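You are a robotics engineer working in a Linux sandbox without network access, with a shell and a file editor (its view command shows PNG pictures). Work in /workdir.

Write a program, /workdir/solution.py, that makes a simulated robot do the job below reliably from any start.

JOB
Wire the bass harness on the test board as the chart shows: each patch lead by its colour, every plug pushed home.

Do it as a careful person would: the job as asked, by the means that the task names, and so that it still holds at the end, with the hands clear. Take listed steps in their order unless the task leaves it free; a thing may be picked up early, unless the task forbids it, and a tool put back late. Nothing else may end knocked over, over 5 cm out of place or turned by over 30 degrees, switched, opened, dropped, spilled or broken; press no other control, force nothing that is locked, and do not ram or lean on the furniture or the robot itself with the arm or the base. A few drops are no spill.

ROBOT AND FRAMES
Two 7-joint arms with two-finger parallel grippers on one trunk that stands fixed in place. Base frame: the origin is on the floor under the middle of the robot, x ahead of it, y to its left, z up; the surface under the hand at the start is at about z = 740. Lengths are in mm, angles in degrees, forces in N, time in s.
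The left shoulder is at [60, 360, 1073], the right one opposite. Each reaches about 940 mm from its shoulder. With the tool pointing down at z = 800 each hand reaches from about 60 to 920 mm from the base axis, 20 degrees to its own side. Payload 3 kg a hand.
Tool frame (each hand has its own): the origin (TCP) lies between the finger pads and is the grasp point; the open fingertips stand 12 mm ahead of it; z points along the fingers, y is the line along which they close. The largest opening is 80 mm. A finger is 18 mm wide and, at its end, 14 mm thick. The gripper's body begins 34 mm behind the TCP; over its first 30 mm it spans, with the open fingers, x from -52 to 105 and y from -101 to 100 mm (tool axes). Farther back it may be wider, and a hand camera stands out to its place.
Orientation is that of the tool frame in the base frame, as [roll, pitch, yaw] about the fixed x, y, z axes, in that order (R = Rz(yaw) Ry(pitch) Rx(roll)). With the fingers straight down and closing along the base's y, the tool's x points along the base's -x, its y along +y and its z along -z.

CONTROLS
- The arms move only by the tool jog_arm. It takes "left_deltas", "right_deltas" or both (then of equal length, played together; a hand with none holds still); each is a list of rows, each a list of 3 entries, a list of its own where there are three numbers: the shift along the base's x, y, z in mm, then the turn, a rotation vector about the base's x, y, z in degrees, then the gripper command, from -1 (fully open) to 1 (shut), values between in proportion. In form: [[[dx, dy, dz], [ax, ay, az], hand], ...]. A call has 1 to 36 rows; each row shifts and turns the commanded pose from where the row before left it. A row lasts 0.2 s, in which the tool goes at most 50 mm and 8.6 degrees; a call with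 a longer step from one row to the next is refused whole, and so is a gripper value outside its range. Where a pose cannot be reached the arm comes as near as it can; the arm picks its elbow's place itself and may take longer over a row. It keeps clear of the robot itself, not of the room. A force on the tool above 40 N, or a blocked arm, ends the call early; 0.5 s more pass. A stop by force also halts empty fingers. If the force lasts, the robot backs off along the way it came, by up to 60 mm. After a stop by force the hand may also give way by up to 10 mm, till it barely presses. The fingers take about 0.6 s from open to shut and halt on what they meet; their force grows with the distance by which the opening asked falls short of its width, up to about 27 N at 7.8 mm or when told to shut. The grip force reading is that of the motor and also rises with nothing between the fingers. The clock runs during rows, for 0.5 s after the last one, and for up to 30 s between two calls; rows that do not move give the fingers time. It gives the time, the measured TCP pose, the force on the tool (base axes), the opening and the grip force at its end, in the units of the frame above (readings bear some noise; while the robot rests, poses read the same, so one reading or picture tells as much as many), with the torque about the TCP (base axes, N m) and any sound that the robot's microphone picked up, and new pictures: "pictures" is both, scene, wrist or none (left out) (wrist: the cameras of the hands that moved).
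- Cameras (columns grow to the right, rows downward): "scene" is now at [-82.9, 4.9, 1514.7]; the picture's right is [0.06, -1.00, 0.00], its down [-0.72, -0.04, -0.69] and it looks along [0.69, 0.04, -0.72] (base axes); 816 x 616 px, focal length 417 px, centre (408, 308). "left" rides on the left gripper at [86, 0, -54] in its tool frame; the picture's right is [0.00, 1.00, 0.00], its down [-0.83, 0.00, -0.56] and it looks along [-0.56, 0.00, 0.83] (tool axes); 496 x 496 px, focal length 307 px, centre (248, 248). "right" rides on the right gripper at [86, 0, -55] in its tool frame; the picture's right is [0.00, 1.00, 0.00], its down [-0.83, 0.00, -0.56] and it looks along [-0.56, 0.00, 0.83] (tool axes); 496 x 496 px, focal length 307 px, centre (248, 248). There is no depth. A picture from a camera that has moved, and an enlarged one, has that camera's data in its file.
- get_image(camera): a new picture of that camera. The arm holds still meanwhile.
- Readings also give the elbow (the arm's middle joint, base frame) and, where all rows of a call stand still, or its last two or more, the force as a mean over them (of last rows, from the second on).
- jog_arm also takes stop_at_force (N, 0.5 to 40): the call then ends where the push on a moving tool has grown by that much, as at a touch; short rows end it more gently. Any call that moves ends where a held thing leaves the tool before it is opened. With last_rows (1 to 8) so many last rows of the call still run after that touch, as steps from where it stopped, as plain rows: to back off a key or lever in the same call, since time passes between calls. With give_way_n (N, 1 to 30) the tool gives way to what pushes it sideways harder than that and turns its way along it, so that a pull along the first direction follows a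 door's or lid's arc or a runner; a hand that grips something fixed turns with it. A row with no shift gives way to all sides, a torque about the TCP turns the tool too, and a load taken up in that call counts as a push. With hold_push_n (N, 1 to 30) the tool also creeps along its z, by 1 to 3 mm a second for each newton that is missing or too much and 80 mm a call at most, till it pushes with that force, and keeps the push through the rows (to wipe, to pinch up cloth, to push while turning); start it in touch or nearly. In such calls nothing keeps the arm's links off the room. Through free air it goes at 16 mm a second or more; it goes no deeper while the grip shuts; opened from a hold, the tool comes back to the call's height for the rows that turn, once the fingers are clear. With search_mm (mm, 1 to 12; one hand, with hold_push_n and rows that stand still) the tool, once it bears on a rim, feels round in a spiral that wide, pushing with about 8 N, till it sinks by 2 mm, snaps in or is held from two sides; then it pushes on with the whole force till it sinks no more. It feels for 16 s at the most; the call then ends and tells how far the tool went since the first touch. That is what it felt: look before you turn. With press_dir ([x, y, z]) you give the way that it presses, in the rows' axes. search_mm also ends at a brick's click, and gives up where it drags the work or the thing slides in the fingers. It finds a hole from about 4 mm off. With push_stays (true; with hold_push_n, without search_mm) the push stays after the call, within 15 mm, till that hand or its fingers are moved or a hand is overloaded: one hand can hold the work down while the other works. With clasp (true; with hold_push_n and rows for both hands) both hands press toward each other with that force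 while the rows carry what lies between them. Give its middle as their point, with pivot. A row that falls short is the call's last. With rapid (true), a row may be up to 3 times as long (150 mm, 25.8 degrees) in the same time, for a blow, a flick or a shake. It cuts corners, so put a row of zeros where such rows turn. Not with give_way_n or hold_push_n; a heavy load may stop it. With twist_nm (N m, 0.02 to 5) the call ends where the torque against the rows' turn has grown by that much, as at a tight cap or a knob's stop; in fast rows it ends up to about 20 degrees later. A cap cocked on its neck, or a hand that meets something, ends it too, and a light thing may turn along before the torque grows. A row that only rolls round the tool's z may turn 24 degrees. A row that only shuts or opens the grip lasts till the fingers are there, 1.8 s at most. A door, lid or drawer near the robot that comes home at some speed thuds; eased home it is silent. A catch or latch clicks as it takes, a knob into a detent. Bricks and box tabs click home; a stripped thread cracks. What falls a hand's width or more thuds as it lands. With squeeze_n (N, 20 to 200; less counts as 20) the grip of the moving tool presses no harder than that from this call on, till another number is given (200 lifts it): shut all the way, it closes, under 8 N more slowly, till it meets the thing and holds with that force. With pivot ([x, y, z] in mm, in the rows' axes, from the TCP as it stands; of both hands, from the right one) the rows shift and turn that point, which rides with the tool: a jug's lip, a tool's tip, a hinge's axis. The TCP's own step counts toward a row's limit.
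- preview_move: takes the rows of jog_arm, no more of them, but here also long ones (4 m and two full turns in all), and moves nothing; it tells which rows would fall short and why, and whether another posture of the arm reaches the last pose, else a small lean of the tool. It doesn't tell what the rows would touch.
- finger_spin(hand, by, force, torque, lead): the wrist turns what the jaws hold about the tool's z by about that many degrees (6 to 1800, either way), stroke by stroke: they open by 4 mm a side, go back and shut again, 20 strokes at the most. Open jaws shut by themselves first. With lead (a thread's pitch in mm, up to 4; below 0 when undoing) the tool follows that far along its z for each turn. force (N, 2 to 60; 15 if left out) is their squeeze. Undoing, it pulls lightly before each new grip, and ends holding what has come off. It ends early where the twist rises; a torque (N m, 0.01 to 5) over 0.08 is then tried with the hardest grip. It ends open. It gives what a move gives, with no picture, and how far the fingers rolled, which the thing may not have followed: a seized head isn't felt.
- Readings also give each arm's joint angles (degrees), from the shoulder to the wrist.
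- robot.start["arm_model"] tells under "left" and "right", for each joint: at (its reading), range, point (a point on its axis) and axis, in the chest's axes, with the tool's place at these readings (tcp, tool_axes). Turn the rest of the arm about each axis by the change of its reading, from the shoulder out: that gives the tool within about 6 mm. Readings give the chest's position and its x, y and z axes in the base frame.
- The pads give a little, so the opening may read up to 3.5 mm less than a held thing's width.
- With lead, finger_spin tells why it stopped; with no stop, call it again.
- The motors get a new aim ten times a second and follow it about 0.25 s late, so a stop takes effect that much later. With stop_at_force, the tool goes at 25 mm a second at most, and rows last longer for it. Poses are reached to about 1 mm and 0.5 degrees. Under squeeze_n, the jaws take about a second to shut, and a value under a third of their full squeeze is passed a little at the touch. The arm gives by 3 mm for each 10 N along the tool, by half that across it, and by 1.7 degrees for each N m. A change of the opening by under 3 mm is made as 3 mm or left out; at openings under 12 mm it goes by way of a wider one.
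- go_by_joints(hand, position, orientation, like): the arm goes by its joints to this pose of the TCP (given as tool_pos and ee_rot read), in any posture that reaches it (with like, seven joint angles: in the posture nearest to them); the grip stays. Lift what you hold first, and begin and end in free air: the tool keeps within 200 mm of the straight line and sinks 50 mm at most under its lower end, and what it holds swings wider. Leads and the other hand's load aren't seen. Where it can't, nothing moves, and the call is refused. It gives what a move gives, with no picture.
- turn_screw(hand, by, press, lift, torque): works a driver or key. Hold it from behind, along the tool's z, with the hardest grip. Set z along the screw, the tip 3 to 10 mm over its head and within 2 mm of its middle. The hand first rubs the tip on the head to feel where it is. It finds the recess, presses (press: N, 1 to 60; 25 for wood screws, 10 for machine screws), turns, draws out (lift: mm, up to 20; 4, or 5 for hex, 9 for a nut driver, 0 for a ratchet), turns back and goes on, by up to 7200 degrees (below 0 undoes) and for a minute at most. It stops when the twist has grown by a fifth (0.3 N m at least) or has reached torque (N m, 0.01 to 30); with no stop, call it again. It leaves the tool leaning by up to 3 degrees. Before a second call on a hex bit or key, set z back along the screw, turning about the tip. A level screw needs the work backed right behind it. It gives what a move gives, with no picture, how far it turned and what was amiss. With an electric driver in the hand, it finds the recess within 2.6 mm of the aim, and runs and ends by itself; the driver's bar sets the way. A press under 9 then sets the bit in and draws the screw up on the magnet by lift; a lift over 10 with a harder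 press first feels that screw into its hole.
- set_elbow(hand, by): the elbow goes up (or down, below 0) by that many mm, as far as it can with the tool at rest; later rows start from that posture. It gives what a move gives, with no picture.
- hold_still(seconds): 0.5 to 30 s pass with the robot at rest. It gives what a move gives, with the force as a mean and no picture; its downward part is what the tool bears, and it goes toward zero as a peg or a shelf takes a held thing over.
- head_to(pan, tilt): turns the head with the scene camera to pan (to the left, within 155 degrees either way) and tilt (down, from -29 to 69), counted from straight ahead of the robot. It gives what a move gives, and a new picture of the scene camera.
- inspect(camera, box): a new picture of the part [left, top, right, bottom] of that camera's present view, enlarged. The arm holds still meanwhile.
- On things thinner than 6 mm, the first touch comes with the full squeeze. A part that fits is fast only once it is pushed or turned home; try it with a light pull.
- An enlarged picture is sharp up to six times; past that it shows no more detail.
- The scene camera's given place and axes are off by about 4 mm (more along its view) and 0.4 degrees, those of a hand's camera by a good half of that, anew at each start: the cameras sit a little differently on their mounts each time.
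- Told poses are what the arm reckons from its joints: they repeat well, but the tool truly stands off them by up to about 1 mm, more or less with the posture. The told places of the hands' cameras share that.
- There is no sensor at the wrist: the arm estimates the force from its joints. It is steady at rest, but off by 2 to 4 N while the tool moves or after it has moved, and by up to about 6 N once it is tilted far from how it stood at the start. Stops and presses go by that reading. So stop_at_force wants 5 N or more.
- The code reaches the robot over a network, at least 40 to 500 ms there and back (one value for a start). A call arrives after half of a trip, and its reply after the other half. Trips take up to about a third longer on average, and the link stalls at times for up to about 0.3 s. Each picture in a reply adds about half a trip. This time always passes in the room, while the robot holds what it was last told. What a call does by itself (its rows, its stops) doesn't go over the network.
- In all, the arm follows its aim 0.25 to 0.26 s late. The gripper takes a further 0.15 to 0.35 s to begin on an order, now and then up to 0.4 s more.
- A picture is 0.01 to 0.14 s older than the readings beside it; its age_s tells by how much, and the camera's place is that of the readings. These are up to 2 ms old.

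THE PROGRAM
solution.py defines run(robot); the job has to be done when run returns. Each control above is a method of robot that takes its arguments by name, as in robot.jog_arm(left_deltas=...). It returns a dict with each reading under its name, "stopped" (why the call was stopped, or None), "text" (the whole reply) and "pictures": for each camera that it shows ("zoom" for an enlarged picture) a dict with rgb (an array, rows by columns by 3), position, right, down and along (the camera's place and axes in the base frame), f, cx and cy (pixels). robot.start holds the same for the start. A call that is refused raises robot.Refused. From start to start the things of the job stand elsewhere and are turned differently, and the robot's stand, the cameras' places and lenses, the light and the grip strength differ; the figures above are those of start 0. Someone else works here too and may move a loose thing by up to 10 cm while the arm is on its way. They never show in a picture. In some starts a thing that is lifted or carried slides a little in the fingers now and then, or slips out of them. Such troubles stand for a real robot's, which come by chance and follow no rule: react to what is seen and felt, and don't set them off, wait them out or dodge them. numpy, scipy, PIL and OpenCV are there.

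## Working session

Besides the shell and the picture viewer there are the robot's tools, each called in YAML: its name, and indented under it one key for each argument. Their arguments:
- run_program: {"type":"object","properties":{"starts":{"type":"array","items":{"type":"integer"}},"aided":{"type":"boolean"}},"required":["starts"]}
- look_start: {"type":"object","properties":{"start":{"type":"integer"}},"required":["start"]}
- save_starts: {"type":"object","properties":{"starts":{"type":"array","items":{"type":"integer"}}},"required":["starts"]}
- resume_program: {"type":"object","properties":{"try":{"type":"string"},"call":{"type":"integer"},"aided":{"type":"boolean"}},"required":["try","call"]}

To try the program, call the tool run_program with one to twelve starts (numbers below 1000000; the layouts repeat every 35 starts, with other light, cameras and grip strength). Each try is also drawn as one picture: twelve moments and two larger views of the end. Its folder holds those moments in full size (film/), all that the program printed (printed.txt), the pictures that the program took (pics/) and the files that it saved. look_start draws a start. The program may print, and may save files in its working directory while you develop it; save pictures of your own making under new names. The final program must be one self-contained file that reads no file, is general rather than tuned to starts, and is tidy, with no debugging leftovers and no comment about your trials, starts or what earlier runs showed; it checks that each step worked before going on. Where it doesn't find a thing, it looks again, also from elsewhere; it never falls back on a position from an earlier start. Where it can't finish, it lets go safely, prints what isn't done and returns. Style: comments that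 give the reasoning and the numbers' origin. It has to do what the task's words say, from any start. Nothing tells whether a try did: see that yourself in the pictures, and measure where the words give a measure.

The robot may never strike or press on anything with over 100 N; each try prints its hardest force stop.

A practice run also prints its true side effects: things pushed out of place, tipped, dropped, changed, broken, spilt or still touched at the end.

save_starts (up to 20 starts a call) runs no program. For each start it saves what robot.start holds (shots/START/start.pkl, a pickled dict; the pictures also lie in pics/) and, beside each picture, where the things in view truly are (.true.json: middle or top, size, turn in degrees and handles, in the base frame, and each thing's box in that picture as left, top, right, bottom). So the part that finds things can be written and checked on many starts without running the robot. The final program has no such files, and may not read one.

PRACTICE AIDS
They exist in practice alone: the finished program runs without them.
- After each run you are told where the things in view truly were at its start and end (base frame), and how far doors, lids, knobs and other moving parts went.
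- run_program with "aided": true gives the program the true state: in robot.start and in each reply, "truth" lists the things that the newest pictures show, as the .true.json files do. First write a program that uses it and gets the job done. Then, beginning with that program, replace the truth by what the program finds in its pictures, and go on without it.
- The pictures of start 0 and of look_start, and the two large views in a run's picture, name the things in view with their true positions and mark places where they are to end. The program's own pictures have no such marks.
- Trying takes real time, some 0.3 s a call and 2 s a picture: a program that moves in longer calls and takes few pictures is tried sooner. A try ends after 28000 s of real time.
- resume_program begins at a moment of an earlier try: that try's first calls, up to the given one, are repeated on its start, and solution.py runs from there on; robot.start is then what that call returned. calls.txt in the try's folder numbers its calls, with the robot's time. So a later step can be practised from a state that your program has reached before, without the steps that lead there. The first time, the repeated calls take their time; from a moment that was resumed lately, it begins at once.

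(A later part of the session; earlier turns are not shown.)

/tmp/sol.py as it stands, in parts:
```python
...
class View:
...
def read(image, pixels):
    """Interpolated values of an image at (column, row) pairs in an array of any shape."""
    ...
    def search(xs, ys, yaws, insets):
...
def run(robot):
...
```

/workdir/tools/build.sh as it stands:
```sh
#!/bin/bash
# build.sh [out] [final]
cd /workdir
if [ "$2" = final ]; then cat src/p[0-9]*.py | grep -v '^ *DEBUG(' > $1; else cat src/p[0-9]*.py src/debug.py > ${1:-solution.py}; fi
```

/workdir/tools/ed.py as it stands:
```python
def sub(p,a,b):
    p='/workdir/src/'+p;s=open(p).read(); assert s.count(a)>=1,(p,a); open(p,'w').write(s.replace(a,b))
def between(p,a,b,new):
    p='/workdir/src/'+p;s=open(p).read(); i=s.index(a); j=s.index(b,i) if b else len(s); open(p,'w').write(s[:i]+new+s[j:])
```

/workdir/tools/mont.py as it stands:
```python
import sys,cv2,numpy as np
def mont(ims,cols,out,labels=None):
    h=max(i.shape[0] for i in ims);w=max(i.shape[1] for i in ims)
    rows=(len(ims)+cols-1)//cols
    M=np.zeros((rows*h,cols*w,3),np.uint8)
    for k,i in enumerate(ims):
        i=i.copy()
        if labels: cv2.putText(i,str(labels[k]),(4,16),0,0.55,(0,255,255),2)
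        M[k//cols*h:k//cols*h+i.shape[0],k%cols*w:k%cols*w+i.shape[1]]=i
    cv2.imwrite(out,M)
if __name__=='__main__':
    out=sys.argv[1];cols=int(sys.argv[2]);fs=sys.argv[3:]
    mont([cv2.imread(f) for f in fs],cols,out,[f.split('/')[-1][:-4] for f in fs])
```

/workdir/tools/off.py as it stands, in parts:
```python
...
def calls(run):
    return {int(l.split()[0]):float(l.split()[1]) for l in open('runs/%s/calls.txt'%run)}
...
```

```bash
cd /workdir; sed -n 360,714p src/p6_job.py
```

```text
        DEBUG(self, "lead", colour, len(lead.plugs), len(lead.cord), lead.run.max(initial=0), lead.open_loop(), str(self.burdens(colour, top)), plain, top=top, lead=lead)
        # Whatever didn't work, the next attempt goes another way.
        if attempt % 3 != (0 if plain else 2) and self.lay_by_plug(colour, top):
            return
        if not pinch:
            raise Failed(f"the {colour} lead's cord can't be reached")
        arm, pose, opening, k = pinch
        leg = max(lead.run[k], CORD_LONG - lead.run[k])
        path = self.plan_laying(colour, arm, pose[3], leg)
        DEBUG(self, "pinch whole", arm.hand, pose, opening, lead.run[k], path[0], top=top, lead=lead, k=k)
        self.pinch(colour, arm, pose, opening, k)
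        self.carry(colour, arm, path)
        arm.grip(22.0)
        arm.go(raised(arm.aim, 60), step=20, rest=0)
        self.laid[colour] = path[-1][:3] + leg * heading(self.board.yaw)

    def lay_by_plug(self, colour, top):
        """Lays a lead out by one of its plugs; False if none can be taken. Two barrels may leave
        no room for a finger between them where the thin pins still do."""
        plugs = self.leads[colour].plugs
        for by_pin, plug in itertools.product((False, True), plugs):
            twins = [twin for twin in plugs if twin is not plug]
            grip = self.plan_grip(colour, plug, twins, top, by_pin=by_pin)
            if not grip:
                continue
            # The cord remembers its bend, so the plugs keep their sides.
            half = 35 * (np.sign((plug.place - (twins or plugs)[0].place) @ heading(plug.yaw + 90)) or 1)
            for u, v in self.free_places(colour, 0):
                if u == PLUG_U and min(map(grip.arm.slack, self.hanging_path(v - half, v + half, PITCH))) > -25:
                    self.take_plug(colour, plug, grip)
                    self.lay_other_end(colour, grip.arm, v - half, v + half)
                    self.let_go()
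                    self.laid[colour] = self.board.to_base([PLUG_U - 20, v, 0])
                    return True
        return False

    def carry(self, colour, arm, path):
        """Takes a held lead straight up till it hangs free, then before the board and along it,
        and down the path. Should it slip, it falls far from the table's edge. A cord that has
        caught on something mustn't be torn, so the lift stops at 15 N."""
        self.laid.pop(colour, None)
        u, v, _ = self.board.to_local(arm.aim[:3])
        over = 95 if u > -25 and abs(v) < BASE[3] + 70 else 45      # the board is 84 mm high
        up = arm.within_reach(raised(arm.aim, path[0][2] + over - arm.aim[2]))
        u, v = self.board.to_local(path[0][:3])[0], self.board.to_local(up[:3])[1]
        front = arm.within_reach(pose_of(self.board.to_base([min(u, PLUG_U + 11), v, up[2] - TABLE]), *up[3:]))
        arm.go(up, step=5, rest=0, stop_at_force=15)
        if arm.holds():
            arm.go(front, arm.within_reach(raised(path[0], 45)), step=28, rest=4)
        if not arm.holds():
            raise Failed(f"the {colour} lead slipped out of the fingers")
        arm.set_down_at = pose_of([*path[-1][:2], TABLE + tip_drop(path[-1][4])], *path[-1][3:])
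        arm.go(*path, step=18)

    def place_beside(self, colour, socket):
        """The cost and the v of the best place for a lead's other plug while one is in this
        socket: free, on the side of its own socket, and a natural loop's 80 mm away."""
        crowd, v = self.crowding(colour), SOCKET_V[socket]
        side = np.sign(SOCKET_V[sum(self.wiring[colour]) - socket] - v)
        return min((abs(side * apart - 80) / 2 + 9 * crowd(PLUG_U - 60, PLUG_U + 25, v + apart, v + apart), v + apart)
                   for apart in np.r_[-160:-59:5, 60:161:5])

    def hanging_path(self, far, held, pitch):
        """As plan_laying, for a lead that hangs from a plug: it lays the other plug at v = far
        and comes round in a loop to v = held."""
        places = [[PLUG_U + 11 + HANG_BACK - back, far, HANG - down]
                  for back, down in ((0, 0), (25, 36), (67, 76), (120, 130), (150, 165))]
        return [pose_of(self.board.to_base(place), self.board.yaw, pitch) for place in places + [[PLUG_U, held, 90]]]

    def lay_other_end(self, colour, arm, far, held):
        """Lets the whole lead hang from the held plug, which undoes any tangle, and lays it anew."""
        DEBUG(self, "hang", far, held, arm.hand)
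        self.carry(colour, arm, [arm.within_reach(pose) for pose in self.hanging_path(far, held, arm.aim[4])])
        self.laid[colour] = self.board.to_base([PLUG_U - 20, far, 0])

    # ---- plugging in -----------------------------------------------------------------------

    def socket_pose(self, socket):
        return pose_of(socket_place(self.board, socket), self.board.yaw, PITCH)

    def look_for_plugs(self, colour):
        """The loose plugs of a lead that was laid out, and the top view.
        The second look is from higher up; a seated plug may have drawn the other after it."""
        target, sockets = self.laid[colour], self.open_sockets(colour)
        arm = max(self.arms, key=lambda arm: min(arm.slack(self.socket_pose(sockets[0])),
                                                 arm.slack(pose_of(target, 0, PITCH)) - 20))
        for height in (200, 330):
            arm, pose = self.viewpoint(target, height, arms=[arm])
            arm.opening = 80.0
            self.travel(arm, pose, rest=2)
            top = self.top_view(arm.look(self.covers()), box_round([target], 0.75 * height), TABLE + BARREL_R)
            plugs = top.plugs(colour, len(sockets))
            if len(plugs) == len(sockets):
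                break
            for socket in self.seated.intersection(self.wiring[colour]):
                target = (target + self.board.to_base([PLUG_U, SOCKET_V[socket], 0])) / 2
        return plugs, top

    def plan_grip(self, colour, plug, twins, top, socket=None, by_pin=False):
        """A way to take this plug, or None. The hand may stand askew to keep its body off the
        board, as the fingers turn the light plug straight."""
        strangers = top.others(colour)
        ways = itertools.product((0, -10, 10, -20, 20), (PITCH, PITCH + 8), (12.0,) if by_pin else (PLUG_OPEN, 17.0))
        for askew, pitch, opening in sorted(ways, key=lambda way: abs(way[0]) + 2 * way[1] - way[2]):
            # The fingertips stand on the table, with the pads at the same place at any pitch.
            back = GRIP_BACK + 9 * (np.sin(np.radians(pitch)) - np.sin(np.radians(PITCH)))
            place = plug.at(PIN_GRIP if by_pin else 0.0) - back * heading(plug.yaw + askew)
            pose = pose_of([*place[:2], TABLE + tip_drop(pitch)], plug.yaw + askew, pitch)
            opening += 0.35 * abs(askew)
            spot = footprint(pose, opening, FINGER_HALF + 2)
            beside = spot[abs((spot - plug.place) @ heading(plug.yaw + 90)) > BARREL_R + 4]
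            crowd = (top.value(strangers, spot) > 0.6).sum() + (top.value(top.maps[colour], beside) > 0.6).sum()
            # The bare pin of the other plug shows in no colour's map.
            on_pin = any(spatial.cKDTree(spot).query(twin.at(BARREL_HALF + np.arange(PIN[colour])))[0].min() < 2
                         for twin in twins)
            room = min(self.room(raised(pose, up), opening) for up in (0, 35, 70))
            poses = [pose] if socket is None else [pose, moved(self.socket_pose(socket), -20 * heading(self.board.yaw))]
            slack = {arm: min(map(arm.slack, poses)) for arm in self.arms}
            arm = max(self.arms, key=lambda arm: slack[arm] + 30 * (slack[arm] > 0 and not arm.parked()))
            if crowd < 8 and not on_pin and room > 6 and slack[arm] > 0:
                DEBUG(self, "grip", socket, arm.hand, askew, pitch, opening, crowd, room, arm.slack(pose), by_pin)
                return Grip(arm, pose, opening, PIN_WIDTHS if by_pin else BARREL_WIDTHS)
        DEBUG(self, "no grip", socket, crowd, on_pin, room, by_pin)
        return None

    def choose_plug(self, colour, plugs, top):
        """The plug to take next, its socket, whether the other end has to be laid anew, and the
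        grip; or None."""
        sockets, choices = self.open_sockets(colour), []
        plugs = sorted(plugs, key=lambda plug: -self.board.to_local(plug.place)[1])
        for k, socket in itertools.product(range(len(plugs)), sockets):
            # The shortest way disturbs the other plug least, unless it takes the cord over that plug.
            cost, others = abs(SOCKET_V[socket] - self.board.to_local(plugs[k].place)[1]), plugs[:k] + plugs[k + 1:]
            anew = len(sockets) == 2
            if anew and others and socket == sockets[k]:
                u, v, _ = self.board.to_local(others[0].place)
                outward = (SOCKET_V[socket] - v) * (1 - 2 * k)
                anew = not (-180 < u < -45 and 33 < outward < 210 and abs(wrap(others[0].yaw - self.board.yaw)) < 70)
            choices.append((1000 + cost / 10 + self.place_beside(colour, socket)[0] if anew else cost, k, socket, anew, others))
        for _, k, socket, anew, others in sorted(choices):
            grip = self.plan_grip(colour, plugs[k], others, top, socket)
            if grip:
                return plugs[k], socket, anew, grip
        return None

    def plug_in(self, colour):
        """Puts one of a lead's loose plugs into its socket. If none lies fit to be taken, the
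        lead is marked to be laid out anew."""
        plugs, top = self.look_for_plugs(colour)
        DEBUG(self, "plugs", colour, *[np.r_[self.board.to_local(p.place)[:2], p.yaw, 10 * p.score] for p in plugs], top=top, lead=Lead(plugs))
        choice = self.choose_plug(colour, plugs, top)
        if not choice:
            del self.laid[colour]
            return
        plug, socket, anew, grip = choice
        self.measure_socket(grip.arm, socket)
        self.take_plug(colour, plug, grip)
        if anew:
            self.lay_other_end(colour, grip.arm, self.place_beside(colour, socket)[1], SOCKET_V[socket])
        self.push_home(grip.arm, colour, socket)
        if not anew:
            self.laid[colour] = max(plugs, key=lambda each: each is not plug).place

    def take_plug(self, colour, plug, grip):
        """Grips a plug and lifts it. A last look from just above tells if it has been moved meanwhile."""
        arm, pose = grip.arm, grip.pose
        arm.opening = grip.opening
        self.travel(arm, raised(pose, 42), rest=2)
        top = TopView(arm.look(), box_round([plug.place], 70), TABLE + BARREL_R)
        shown = top.value(top.maps[colour], plug.at(np.arange(-6.0, 15, 4))[:, None]
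                          + np.array([[-2], [2]]) * heading(plug.yaw + 90))
        DEBUG(self, "hover", int(100 * np.median(shown)), top=top)
        if np.median(shown) < 0.2:
            raise Failed(f"the {colour} plug isn't where it was")
        self.touch_down(arm, pose)
        self.shut_on_plug(arm, colour, grip.widths)
        arm.go(raised(arm.aim, 15), step=8, rest=0)
        arm.go(raised(arm.aim, SOCKET_UP + 5), step=22, rest=0)

    def shut_on_plug(self, arm, colour, widths=BARREL_WIDTHS):
        arm.grip(0.0)
        DEBUG(self, "shut", arm.width())
        if not widths[0] < arm.width() < widths[1]:
            raise Failed(f"the fingers missed the {colour} plug")

    def pose_for(self, hold, pin_tip):
        """The pose that holds the plug level and square to the board with its tip at this place."""
        tip, pitch = hold
        return pose_of(pin_tip - tool_axes(self.board.yaw, pitch) @ tip, self.board.yaw, pitch)

    def planned_hold(self, colour, pitch):
        """A hold is the pin's tip in the tool frame and the pitch at which the plug is level.
        This is the one that a plug lying flat on the table gives."""
        tip = [GRIP_BACK + BARREL_HALF + PIN[colour], 0, BARREL_R - tip_drop(pitch)]
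        return tip @ tool_axes(0, pitch), pitch

    def measure_hold(self, arm, colour):
        """The true hold; a plug may have been taken tilted, or have slid."""
        pose = arm.pose()
        if arm.width() < BARREL_WIDTHS[0]:
            raise Failed(f"the {colour} plug slipped out of the fingers")
        view = arm.zoom(on_tool(pose, corners(-22, 26, -10, 10, -2, 14)))
        found = find_held_plug(view, pose, colour)
        DEBUG(self, "held", found and found[0] - pose[:3], found and found[1], arm.width(), view=view, arm=arm, colour=colour)
        middle, tilt = found or (pose[:3], 90.0)
        # Slid back, the fingers would meet the board too soon; slid forward, the pads hide the
        # rim. Past these pitches the hand's body would meet the board, or its camera the cords.
        if not (-1.2 < (middle - pose[:3]) @ heading(pose[3]) < 7 and abs(tilt) < 18 and 3 < pose[4] - tilt < 35):
            raise Failed(f"the {colour} plug sits badly in the fingers")
        axis = np.cos(np.radians(tilt)) * heading(pose[3]) + [0, 0, np.sin(np.radians(tilt))]
        return (middle + (BARREL_HALF + PIN[colour]) * axis - pose[:3]) @ tool_axes(*pose[3:]), pose[4] - tilt

    def push_home(self, arm, colour, socket):
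        """Pushes the held plug in till it is heard to snap. The socket's funnel takes a pin that
        is 1.5 mm off; after a miss the plug is measured again, then aimed round about."""
        hole, (forward, left, up) = self.sockets[arm.hand, socket], self.board.axes()
        hold = self.planned_hold(colour, arm.set_down_at[4])
        # From here the camera sees the plug against the board's dark face, below the bright ring.
        stand_off = hole - 40 * forward - 6 * up
        pose = self.pose_for(hold, stand_off)
        arm.go(raised(pose, max(arm.aim[2] - pose[2], 0)), pose, step=22, rest=2)
        for aside, higher in ((0, 0), (0, 0), (0, 1.3), (0, -1.3), (1.3, 0), (-1.3, 0)):
            hold = self.measure_hold(arm, colour)
            mouth = self.pose_for(hold, hole + aside * left + higher * up)
            arm.go(moved(mouth, -12 * forward), moved(mouth, -4 * forward), step=10)
            arm.settle(moved(mouth, -4 * forward))
            start = arm.aim
            # Plugs snap at about 15 N and slide in the fingers at 27 N. The arm gives under
            # that push, so it is aimed 9 mm past home and stopped by the force.
            arm.move(moved(start, (4 + PIN[colour] + 9) * forward), step=0.8, stop_at_force=22)
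            DEBUG(self, "push", socket, bool(arm.reply["stopped"]), arm.heard("snap"), arm.pose() - moved(mouth, PIN[colour] * forward), arm.force())
            if arm.heard("snap"):
                self.seated.add(socket)
                arm.move(moved(arm.pose(), -0.5 * forward))
                arm.grip(19.0)
                arm.go(moved(arm.aim, -3 * forward), moved(arm.aim, 40 * up - 8 * forward), step=10, rest=0)
                return
            arm.go(start, step=3, rest=0)
            arm.go(self.pose_for(hold, stand_off), step=10, rest=2)
        raise Failed(f"the {colour} plug won't go into socket {socket + 1}")

    def unplug(self, colour, arm, socket):
        """Takes a plug that stands in its socket and draws it straight out."""
        forward, gap = heading(self.board.yaw), self.proud.pop(socket, 0.0)
        hole = self.sockets.setdefault((arm.hand, socket), socket_place(self.board, socket))
        pose = self.pose_for(self.planned_hold(colour, PITCH), hole + (PIN[colour] - gap) * forward)
        arm.opening = PLUG_OPEN
        self.travel(arm, raised(pose, 35))
        arm.go(pose, step=4, stop_at_force=9)
        self.shut_on_plug(arm, colour)
        arm.set_down_at = pose_of(self.board.to_base([PLUG_U, SOCKET_V[socket], tip_drop(PITCH)]), self.board.yaw, PITCH)
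        self.seated.discard(socket)
        arm.go(moved(pose, -28 * forward), step=2, rest=0)
        DEBUG(self, "unplugged", socket, arm.width(), arm.heard("pop"))

    def push_again(self, colour, socket):
        """For a plug that stands in its socket but isn't home."""
        arm = max(self.arms, key=lambda arm: arm.slack(self.socket_pose(socket)))
        self.unplug(colour, arm, socket)
        self.push_home(arm, colour, socket)

    def start_over(self, colour):
        """For a lead with one plug home and the other where it can't be taken or seen."""
        self.survey()
        seated = self.seated.intersection(self.wiring[colour]).pop()
        socket = min(self.wiring[colour], key=lambda each: self.place_beside(colour, each)[0] + 40 * (each != seated))
        arm = max(self.arms, key=lambda arm: min(arm.slack(self.socket_pose(each)) for each in (socket, seated)))
        if socket != seated:
            self.measure_socket(arm, socket)
        self.unplug(colour, arm, seated)
        self.lay_other_end(colour, arm, self.place_beside(colour, socket)[1], SOCKET_V[socket])
        self.push_home(arm, colour, socket)

    def check_sockets(self, colours):
        """Looks down on these leads' sockets and notes which plugs are home, and which stand proud."""
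        colour_of = {socket: colour for colour in colours for socket in self.wiring[colour]}
        for half in (range(4), range(4, 8)):
            sockets = [socket for socket in half if socket in colour_of]
            if not sockets:
                continue
            holes = np.array([socket_place(self.board, socket) for socket in sockets])
            arm, pose = self.viewpoint((holes[0] + holes[-1]) / 2 - 45 * heading(self.board.yaw), 250)
            arm.opening = 80.0
            self.travel(arm, pose, rest=2)
            view = arm.zoom(holes[:, None] + corners(-55, 5, -12, 12, 0, 0))
            DEBUG(self, "check", sockets, view=view, arm=arm, colour="all")
            for socket, hole in zip(sockets, holes):
                home = Plug(hole - BARREL_HALF * heading(self.board.yaw), self.board.yaw)
                shift = barrel_shift(view, colour_of[socket], home, 1 - PIN[colour_of[socket]], 6)
                self.seated.discard(socket)
                self.proud.pop(socket, None)
                if shift is not None and shift > -2.5:  # the measure itself errs by 1.5 mm
                    self.seated.add(socket)
                elif shift is not None:
                    self.proud[socket] = -shift

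    # ---- the whole -------------------------------------------------------------------------

    def let_go(self):
        """Sets down what the hands hold, opens them and lifts them clear."""
        for arm in self.arms:
            if arm.holds():
                above = raised(arm.set_down_at, max(arm.aim[2] - arm.set_down_at[2], 0))
                arm.move(above, raised(arm.set_down_at, 2), step=5, stop_at_force=12)
            if not arm.parked():
                arm.grip(max(arm.opening, 20.0))
                arm.move(raised(arm.aim, 45), step=14)

    def wire(self, colour):
        """Does whichever step a lead needs next, till both its plugs are home."""
        layings = troubles = 0
        doubt = False
        while (doubt or self.open_sockets(colour)) and layings + troubles < 12:
            proud = [socket for socket in self.wiring[colour] if socket in self.proud]
            try:
                if doubt:
                    self.check_sockets([colour])
                    doubt = False
                elif proud:
                    self.push_again(colour, proud[0])
                elif colour in self.laid:
                    self.plug_in(colour)
                elif len(self.open_sockets(colour)) == 1:
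                    layings += 1
                    self.start_over(colour)
                else:
                    layings += 1
                    self.lay_out(colour, layings - 1)
            except (Failed, self.robot.Refused) as trouble:
                print(f"Trying again: {trouble}.")
                DEBUG(self, "TROUBLE", str(trouble))
                troubles += 1
                doubt = any((arm.hand, socket) in self.sockets for arm in self.arms for socket in self.wiring[colour])
                if troubles % 3 == 0:
                    self.laid.pop(colour, None)
                self.let_go()


def run(robot):
    job = Job(robot)
    try:
        job.prepare()
        for _ in range(3):
            for colour in COLOURS:
                job.wire(colour)
            job.check_sockets(COLOURS)
            if len(job.seated) == len(SOCKET_V):
                break
        for arm in job.arms:
            job.park(arm)
    except (Failed, robot.Refused) as trouble:
        print(f"Stopped: {trouble}.")
        job.let_go()
    undone = [colour for colour in COLOURS if not job.wiring or job.open_sockets(colour)]
    print(f"Not done, these leads aren't home: {', '.join(undone)}." if undone else "All eight plugs are home.")
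```

```bash
cd /workdir; cat tools/t_trace.py; ls runs | tail -14; ls runs/023_*99*/pics | head -20; head -30 runs/023_*99*/calls.txt | cut -c1-150
```

```text
exec(open('/workdir/tools/off.py').read())
import pickle
from multiprocessing import Pool
def cases(run):
    log=open(run+'/log.txt').read().splitlines();c=calls(run[5:])
    fs=sorted((int(f.split('/')[-1].split('_')[0]),f) for f in glob.glob(run+'/pics/*.png') if re.search('_(left|right).png',f))
    for l in log:
        w=l.split()
        if len(w)>3 and w[2]=='lead':
            t=float(w[1][1:]);yield run,int(w[0]),w[3],[f for n,f in fs if n>0 and c.get(n-1,1e9)<=t+1][-3:]
def trace(a):
    run,n,colour,fs=a
    h=sorted(glob.glob(run+'/h*pkl'));board=S.Frame(*pickle.load(open(h[0],'rb'))['board'])
    vs=[S.View(load(f)) for f in fs];v=vs[0]
    target=v.place+v.axes[2]*(744-v.place[2])/v.axes[2][2]
    tops=[S.TopView(x,S.box_round([target],250),744,S.block_corners(board)) for x in vs]
    L=tops[0].lead(colour,tops[1:])
    return a,tops[0],L,board
def tile(a):
    a,top,L,board=trace(a)
    if not len(L.cord): return np.zeros((300,600,3),np.uint8)
    im=show(top,[L],top.grid.shape[0]);o=top.grid[-1,-1];cam=top.view.place
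    p=L.points();p=cam+(p-cam)*((o[2]-cam[2])/(p[:,2:]-cam[2]));m=(p.min(0)+p.max(0))/2
    im=cv2.getRectSubPix(im,(260,260),(float(o[1]-m[1]),float(o[0]-m[0])));im=cv2.resize(im,(300,300),interpolation=cv2.INTER_NEAREST)
    g=np.full((300,300,3),255,np.uint8)
    for z in range(0,150,20): cv2.line(g,(0,290-z*2),(300,290-z*2),(220,220,220))
    for r,q in zip(L.run,L.cord): cv2.circle(g,(int(r*1.1),int(290-(q[2]-740)*2)),1,(0,0,255),-1)
    cv2.putText(g,'%s:%d %s run %.0f'%(a[0][5:],a[1],a[2],L.run.max()),(3,14),0,.45,(0,0,0),1)
    return np.hstack([im,g])
if __name__=='__main__':
    sel=[]
    for a in sys.argv[1:]:
        r,ns=a.split(':');r,s=r.split('_')
        sel+=[c for c in cases('runs/%03d_start%s'%(int(r),s)) if ns=='*' or str(c[1]) in ns.split(',')]
    with Pool(2) as p: ims=p.map(tile,sel)
    while len(ims)%3: ims.append(ims[0]*0)
    cv2.imwrite('v/a.png',np.vstack([np.hstack(ims[i:i+3]) for i in range(0,len(ims),3)]))
021_start9
022_start9
023_start101
023_start102
023_start104
023_start73
023_start79
023_start82
023_start88
023_start89
023_start90
023_start96
023_start97
023_start99
000_left.json
000_left.png
000_right.json
000_right.png
000_scene.json
000_scene.png
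004_scene.json
004_scene.png
005_zoom.json
005_zoom.png
006_zoom.json
006_zoom.png
009_zoom.json
009_zoom.png
011_zoom.json
011_zoom.png
015_zoom.json
015_zoom.png
018_zoom.json
018_zoom.png
1 3.2 s jog_arm
2 6.7 s jog_arm
3 7.2 s get_image
4 7.8 s inspect
5 10.1 s inspect
6 15.1 s jog_arm
7 15.5 s inspect
8 19.1 s jog_arm
9 19.5 s inspect
10 23.6 s jog_arm
11 28.5 s jog_arm
12 29.0 s inspect
13 32.3 s jog_arm
14 32.8 s inspect
15 37.0 s jog_arm
16 37.4 s get_image
17 38.4 s inspect
18 40.0 s inspect
19 44.7 s jog_arm
20 45.2 s get_image
21 47.4 s jog_arm
22 47.9 s get_image
23 50.1 s jog_arm
24 50.5 s get_image
25 58.0 s jog_arm
26 58.4 s get_image
27 60.1 s jog_arm
28 62.8 s jog_arm
29 65.2 s jog_arm
30 73.3 s jog_arm
```

```bash
cd /workdir; cat tools/off.py; python3 - <<'E'
import sys; sys.path.insert(0,'tools')
from ed import sub
sub('tools/t_trace.py',"""    log=open(run+'/log.txt').read().splitlines();c=calls(run[5:])
    fs=sorted((int(f.split('/')[-1].split('_')[0]),f) for f in glob.glob(run+'/pics/*.png') if re.search('_(left|right).png',f))
""","""    log=open(run+'/log.txt').read().splitlines()
    ts=[float(l.split()[1]) for l in open(run+'/calls.txt') if l.split()[3] in('get_image','inspect','head_to')]
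    fs=sorted((int(f.split('/')[-1].split('_')[0]),f) for f in glob.glob(run+'/pics/*.png') if not f.split('/')[-1].startswith('000'))
    assert len(ts)==len(fs),(len(ts),len(fs))
    fs=[(t,f) for t,(n,f) in zip(ts,fs) if re.search('_(left|right).png',f)]
""")
sub('tools/t_trace.py',"[f for n,f in fs if n>0 and c.get(n-1,1e9)<=t+1][-3:]","[f for tt,f in fs if tt<=t+2][-3:]")
E
tools/build.sh; python3 tools/t_trace.py 23_82:45,51,57 23_99:23,76,84,96 23_89:46 23_73:23,80
```

```text
import sys,glob,json,cv2,numpy as np,re,importlib.util,subprocess
sys.path.insert(0,'tools')
from mont import mont
subprocess.run(['tools/build.sh','/tmp/sol.py','final'],stdout=subprocess.DEVNULL)
sp=importlib.util.spec_from_file_location('s','/tmp/sol.py');S=importlib.util.module_from_spec(sp);sys.modules['s']=S;sp.loader.exec_module(S)
def load(f):
    j=json.load(open(f[:-4]+'.json'));j['rgb']=cv2.imread(f)[...,::-1];return j
def calls(run):
    return {int(l.split()[0]):float(l.split()[1]) for l in open('runs/%s/calls.txt'%run)}
def pics(run,t,n=3):
    """the last n hand pictures taken up to time t"""
    c=calls(run)
    fs=sorted((int(f.split('/')[-1].split('_')[0]),f) for f in glob.glob('runs/%s/pics/*.png'%run) if re.search('_(left|right).png',f))
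    return fs,c
def show(top,leads,size=450):
    im=top.view.sample(top.grid)[...,::-1];im=im*(110/np.median(im[top.valid]));im[~top.valid]*=.4
    im=np.ascontiguousarray(np.clip(im,0,255).astype(np.uint8)[::-1,::-1]);o=top.grid[-1,-1];cam=top.view.place
    def px(p):
        p=cam+(p-cam)*(o[2]-cam[2])/(p[2]-cam[2]);return (int(round(o[1]-p[1])),int(round(o[0]-p[0])))
    for L in leads:
        for p in L.cord: cv2.circle(im,px(p),0,(255,0,255) if p[2]<747 else (0,255,255),-1)
        for p in L.plugs: cv2.arrowedLine(im,px(p.at(14.)),px(p.at(44.)),(0,255,255),1,tipLength=.3)
    return cv2.resize(im,(size,size))Traceback (most recent call last):
  File "<stdin>", line 3, in <module>
  File "/workdir/tools/ed.py", line 2, in sub
    p='/workdir/src/'+p;s=open(p).read(); assert s.count(a)>=1,(p,a); open(p,'w').write(s.replace(a,b))
                          ~~~~^^^
FileNotFoundError: [Errno 2] No such file or directory: '/workdir/src/tools/t_trace.py'
```

```bash
cd /workdir; python3 - <<'E'
import sys; sys.path.insert(0,'tools')
from ed import sub
sub('../tools/t_trace.py',"""    log=open(run+'/log.txt').read().splitlines();c=calls(run[5:])
    fs=sorted((int(f.split('/')[-1].split('_')[0]),f) for f in glob.glob(run+'/pics/*.png') if re.search('_(left|right).png',f))
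""","""    log=open(run+'/log.txt').read().splitlines()
    ts=[float(l.split()[1]) for l in open(run+'/calls.txt') if l.split()[3] in('get_image','inspect','head_to')]
    fs=sorted((int(f.split('/')[-1].split('_')[0]),f) for f in glob.glob(run+'/pics/*.png') if not f.split('/')[-1].startswith('000'))
    assert len(ts)==len(fs),(len(ts),len(fs))
    fs=[(t,f) for t,(n,f) in zip(ts,fs) if re.search('_(left|right).png',f)]
""")
sub('../tools/t_trace.py',"[f for n,f in fs if n>0 and c.get(n-1,1e9)<=t+1][-3:]","[f for tt,f in fs if tt<=t+2][-3:]")
E
python3 tools/t_trace.py 23_82:45,51,57 23_99:23,76,84,96 23_89:46 23_73:23,80
```

```text
(no output)
```

View /workdir/v/a.png

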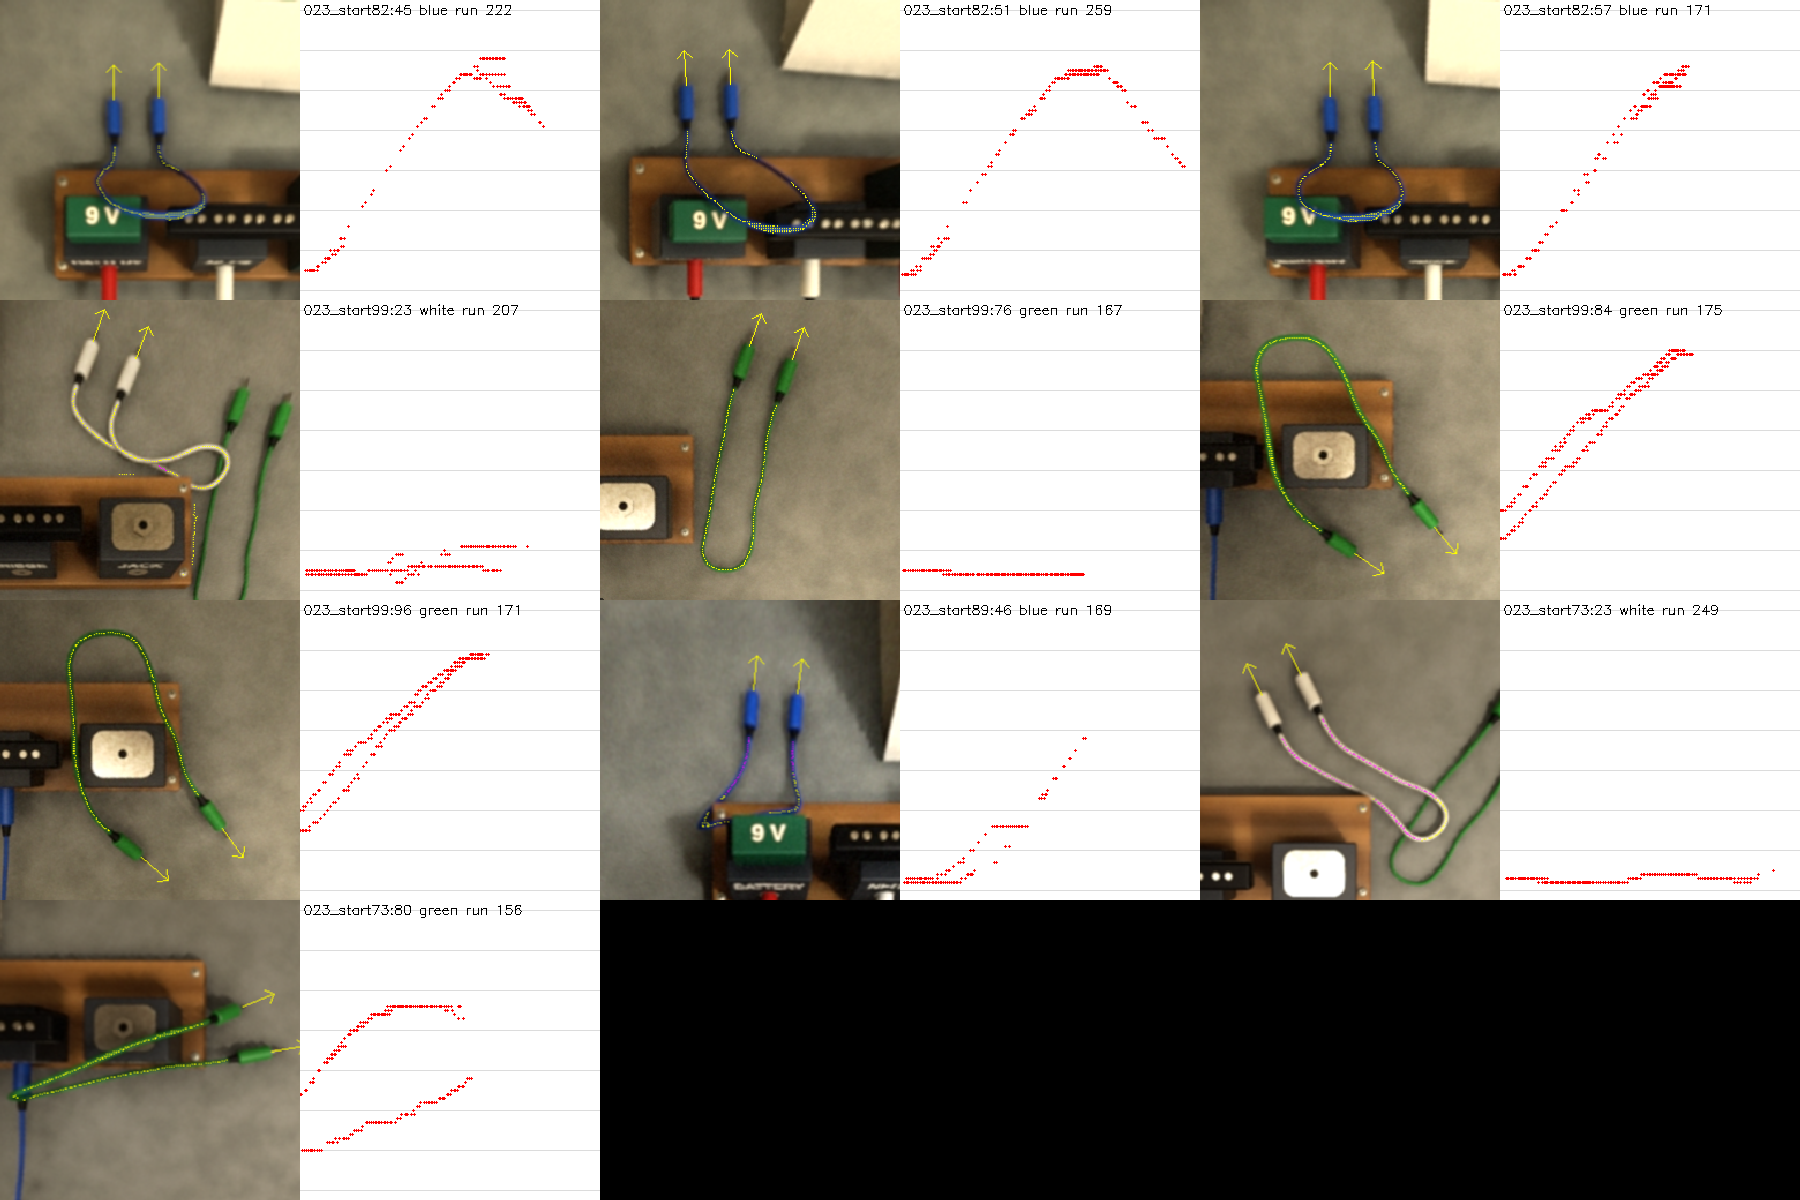

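```bash
cd /workdir; python3 - <<'E'
import glob,re,collections
rows=[]
for f in sorted(glob.glob('runs/02[0-3]_*/log.txt')+glob.glob('runs/019_*/log.txt')):
    L=open(f).read().splitlines()
    for i,l in enumerate(L):
        if ' pinched ' in l:
            w=float(l.split()[3])
            pw=[x for x in L[:i] if 'pinch whole' in x or ' pinch ' in x][-1]
            pose=eval(re.search(r'\[.*?\]',pw).group(0))
            nxt=[x for x in L[i+1:i+8] if 'TROUBLE' in x or ' plugs ' in x or ' lead ' in x]
            d=eval(re.search(r'\[.*?\]',l).group(0))
            rows.append((w,pose[4],pose[2],d[2],f[5:-8],l.split()[0],nxt[0].split(None,2)[2][:50] if nxt and 'TROUBLE' in nxt[0] else ''))
rows.sort()
for r in rows:
    if r[0]<1.65 or r[-1] or r[1]!=0: print(r)
print(len(rows),collections.Counter(r[0] for r in rows))
E
```

```text
(0.0, -32.0, 814.9, -0.8, '019_start54', '47', 'TROUBLE the fingers missed the blue cord')
(0.0, -18.0, 754.2, 0.5, '020_start9', '21', 'TROUBLE the fingers missed the red cord')
(0.0, 0.0, 752.0, -1.1, '019_start64', '265', 'TROUBLE the fingers missed the white cord')
(0.0, 0.0, 752.0, -0.9, '019_start64', '287', 'TROUBLE the fingers missed the white cord')
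(0.0, 0.0, 752.0, -0.8, '019_start64', '272', 'TROUBLE the fingers missed the white cord')
(0.0, 0.0, 752.0, 0.0, '019_start69', '87', 'TROUBLE the fingers missed the blue cord')
(0.0, 0.0, 752.0, 3.5, '019_start64', '102', 'TROUBLE the fingers missed the blue cord')
(0.0, 0.0, 752.0, 3.5, '019_start64', '106', 'TROUBLE the fingers missed the blue cord')
(0.0, 0.0, 754.0, 3.8, '019_start64', '67', 'TROUBLE the fingers missed the white cord')
(0.0, 0.0, 766.0, -1.1, '019_start55', '367', 'TROUBLE the fingers missed the blue cord')
(0.0, 0.0, 768.0, 0.5, '019_start64', '219', 'TROUBLE the fingers missed the green cord')
(0.0, 18.0, 834.2, 2.3, '019_start54', '56', 'TROUBLE the fingers missed the blue cord')
(0.9, 18.0, 754.2, 0.5, '023_start99', '79', 'TROUBLE the green lead slipped out of the fingers')
(1.0, 18.0, 754.2, 0.8, '023_start73', '74', 'TROUBLE the green lead slipped out of the fingers')
(1.1, 0.0, 752.0, 0.5, '023_start102', '31', '')
(1.2, 0.0, 752.0, 0.8, '020_start1', '31', '')
(1.3, 0.0, 752.0, 0.4, '023_start89', '26', '')
(1.4, -18.0, 754.2, 0.2, '019_start42', '25', '')
(1.4, 0.0, 752.0, 0.4, '019_start38', '47', '')
(1.4, 0.0, 752.0, 0.5, '019_start38', '122', '')
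(1.5, 0.0, 752.0, 0.5, '020_start9', '4', '')
(1.6, -18.0, 754.2, -1.1, '019_start64', '294', 'TROUBLE the right arm was stopped: stopped in row ')
(1.6, -18.0, 754.2, 0.1, '019_start64', '157', '')
(1.6, -18.0, 776.2, -4.1, '019_start64', '231', '')
(1.6, 0.0, 752.0, -0.1, '019_start64', '115', '')
(1.6, 0.0, 752.0, 0.2, '019_start64', '166', '')
(1.6, 0.0, 752.0, 0.3, '020_start5', '58', '')
(1.6, 0.0, 752.0, 0.5, '019_start69', '97', '')
(1.6, 0.0, 754.0, -1.0, '019_start64', '25', '')
(1.6, 0.0, 754.0, 1.9, '019_start38', '26', '')
(1.6, 0.0, 764.0, -1.5, '019_start64', '323', '')
(1.8, 0.0, 780.0, -4.4, '019_start38', '114', 'TROUBLE the right arm was stopped: stopped in row ')
(1.8, 18.0, 754.2, 0.3, '019_start38', '69', '')
(2.0, -18.0, 754.2, 0.7, '019_start69', '125', '')
(2.0, 0.0, 752.0, 0.6, '019_start64', '329', 'TROUBLE the white lead slipped out of the fingers')
(2.0, 0.0, 776.0, -2.7, '019_start64', '97', 'TROUBLE the left arm was stopped: stopped in row 1')
(2.0, 0.0, 782.0, 1.1, '019_start64', '82', 'TROUBLE the left arm was stopped: stopped in row 1')
(2.1, -18.0, 754.2, 0.6, '023_start104', '81', '')
(2.1, 18.0, 754.2, 0.9, '019_start61', '31', '')
(2.3, 18.0, 754.2, 0.5, '023_start88', '12', '')
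(2.4, -18.0, 828.2, 2.2, '019_start54', '60', '')
(2.4, 0.0, 766.0, -1.7, '019_start64', '39', 'TROUBLE the right arm was stopped: stopped in row ')
(2.6, -18.0, 754.2, -0.7, '019_start54', '51', "TROUBLE the left arm didn't reach its aim")
(2.6, 0.0, 752.0, 0.2, '023_start90', '33', "TROUBLE the right arm didn't reach its aim")
(2.6, 0.0, 790.0, -3.3, '019_start62', '51', 'TROUBLE the right arm was stopped: stopped in row ')
(2.8, -18.0, 754.2, 2.3, '019_start55', '267', '')
(2.8, 0.0, 758.0, -0.8, '019_start64', '74', 'TROUBLE the left arm was stopped: stopped in row 1')
(2.8, 0.0, 760.0, -2.6, '019_start64', '54', 'TROUBLE the left arm was stopped: stopped in row 2')
(2.8, 0.0, 766.0, -0.6, '019_start64', '206', 'TROUBLE the right arm was stopped: stopped in row ')
(4.6, 18.0, 769.2, -1.1, '023_start99', '98', '')
(4.9, 18.0, 769.2, -0.7, '023_start99', '91', 'TROUBLE the fingers missed the green cord')
(7.3, 0.0, 752.0, 0.5, '019_start47', '24', 'TROUBLE the fingers missed the white cord')
(8.4, 0.0, 752.0, 0.5, '019_start54', '81', 'TROUBLE the fingers missed the green cord')
(12.4, 0.0, 752.0, -0.2, '019_start61', '4', 'TROUBLE the fingers missed the red cord')
(14.4, 0.0, 752.0, 0.2, '019_start69', '92', 'TROUBLE the fingers missed the blue cord')
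156 Counter({2.0: 17, 2.5: 17, 2.2: 16, 2.3: 14, 2.6: 13, 0.0: 12, 1.6: 10, 2.4: 8, 1.7: 6, 1.9: 6, 2.8: 6, 2.1: 5, 1.4: 3, 1.8: 3, 2.7: 3, 0.9: 1, 1.0: 1, 1.1: 1, 1.2: 1, 1.3: 1, 1.5: 1, 3.0: 1, 3.2: 1, 3.4: 1, 3.6: 1, 4.2: 1, 4.6: 1, 4.9: 1, 7.3: 1, 8.4: 1, 12.4: 1, 14.4: 1})
```

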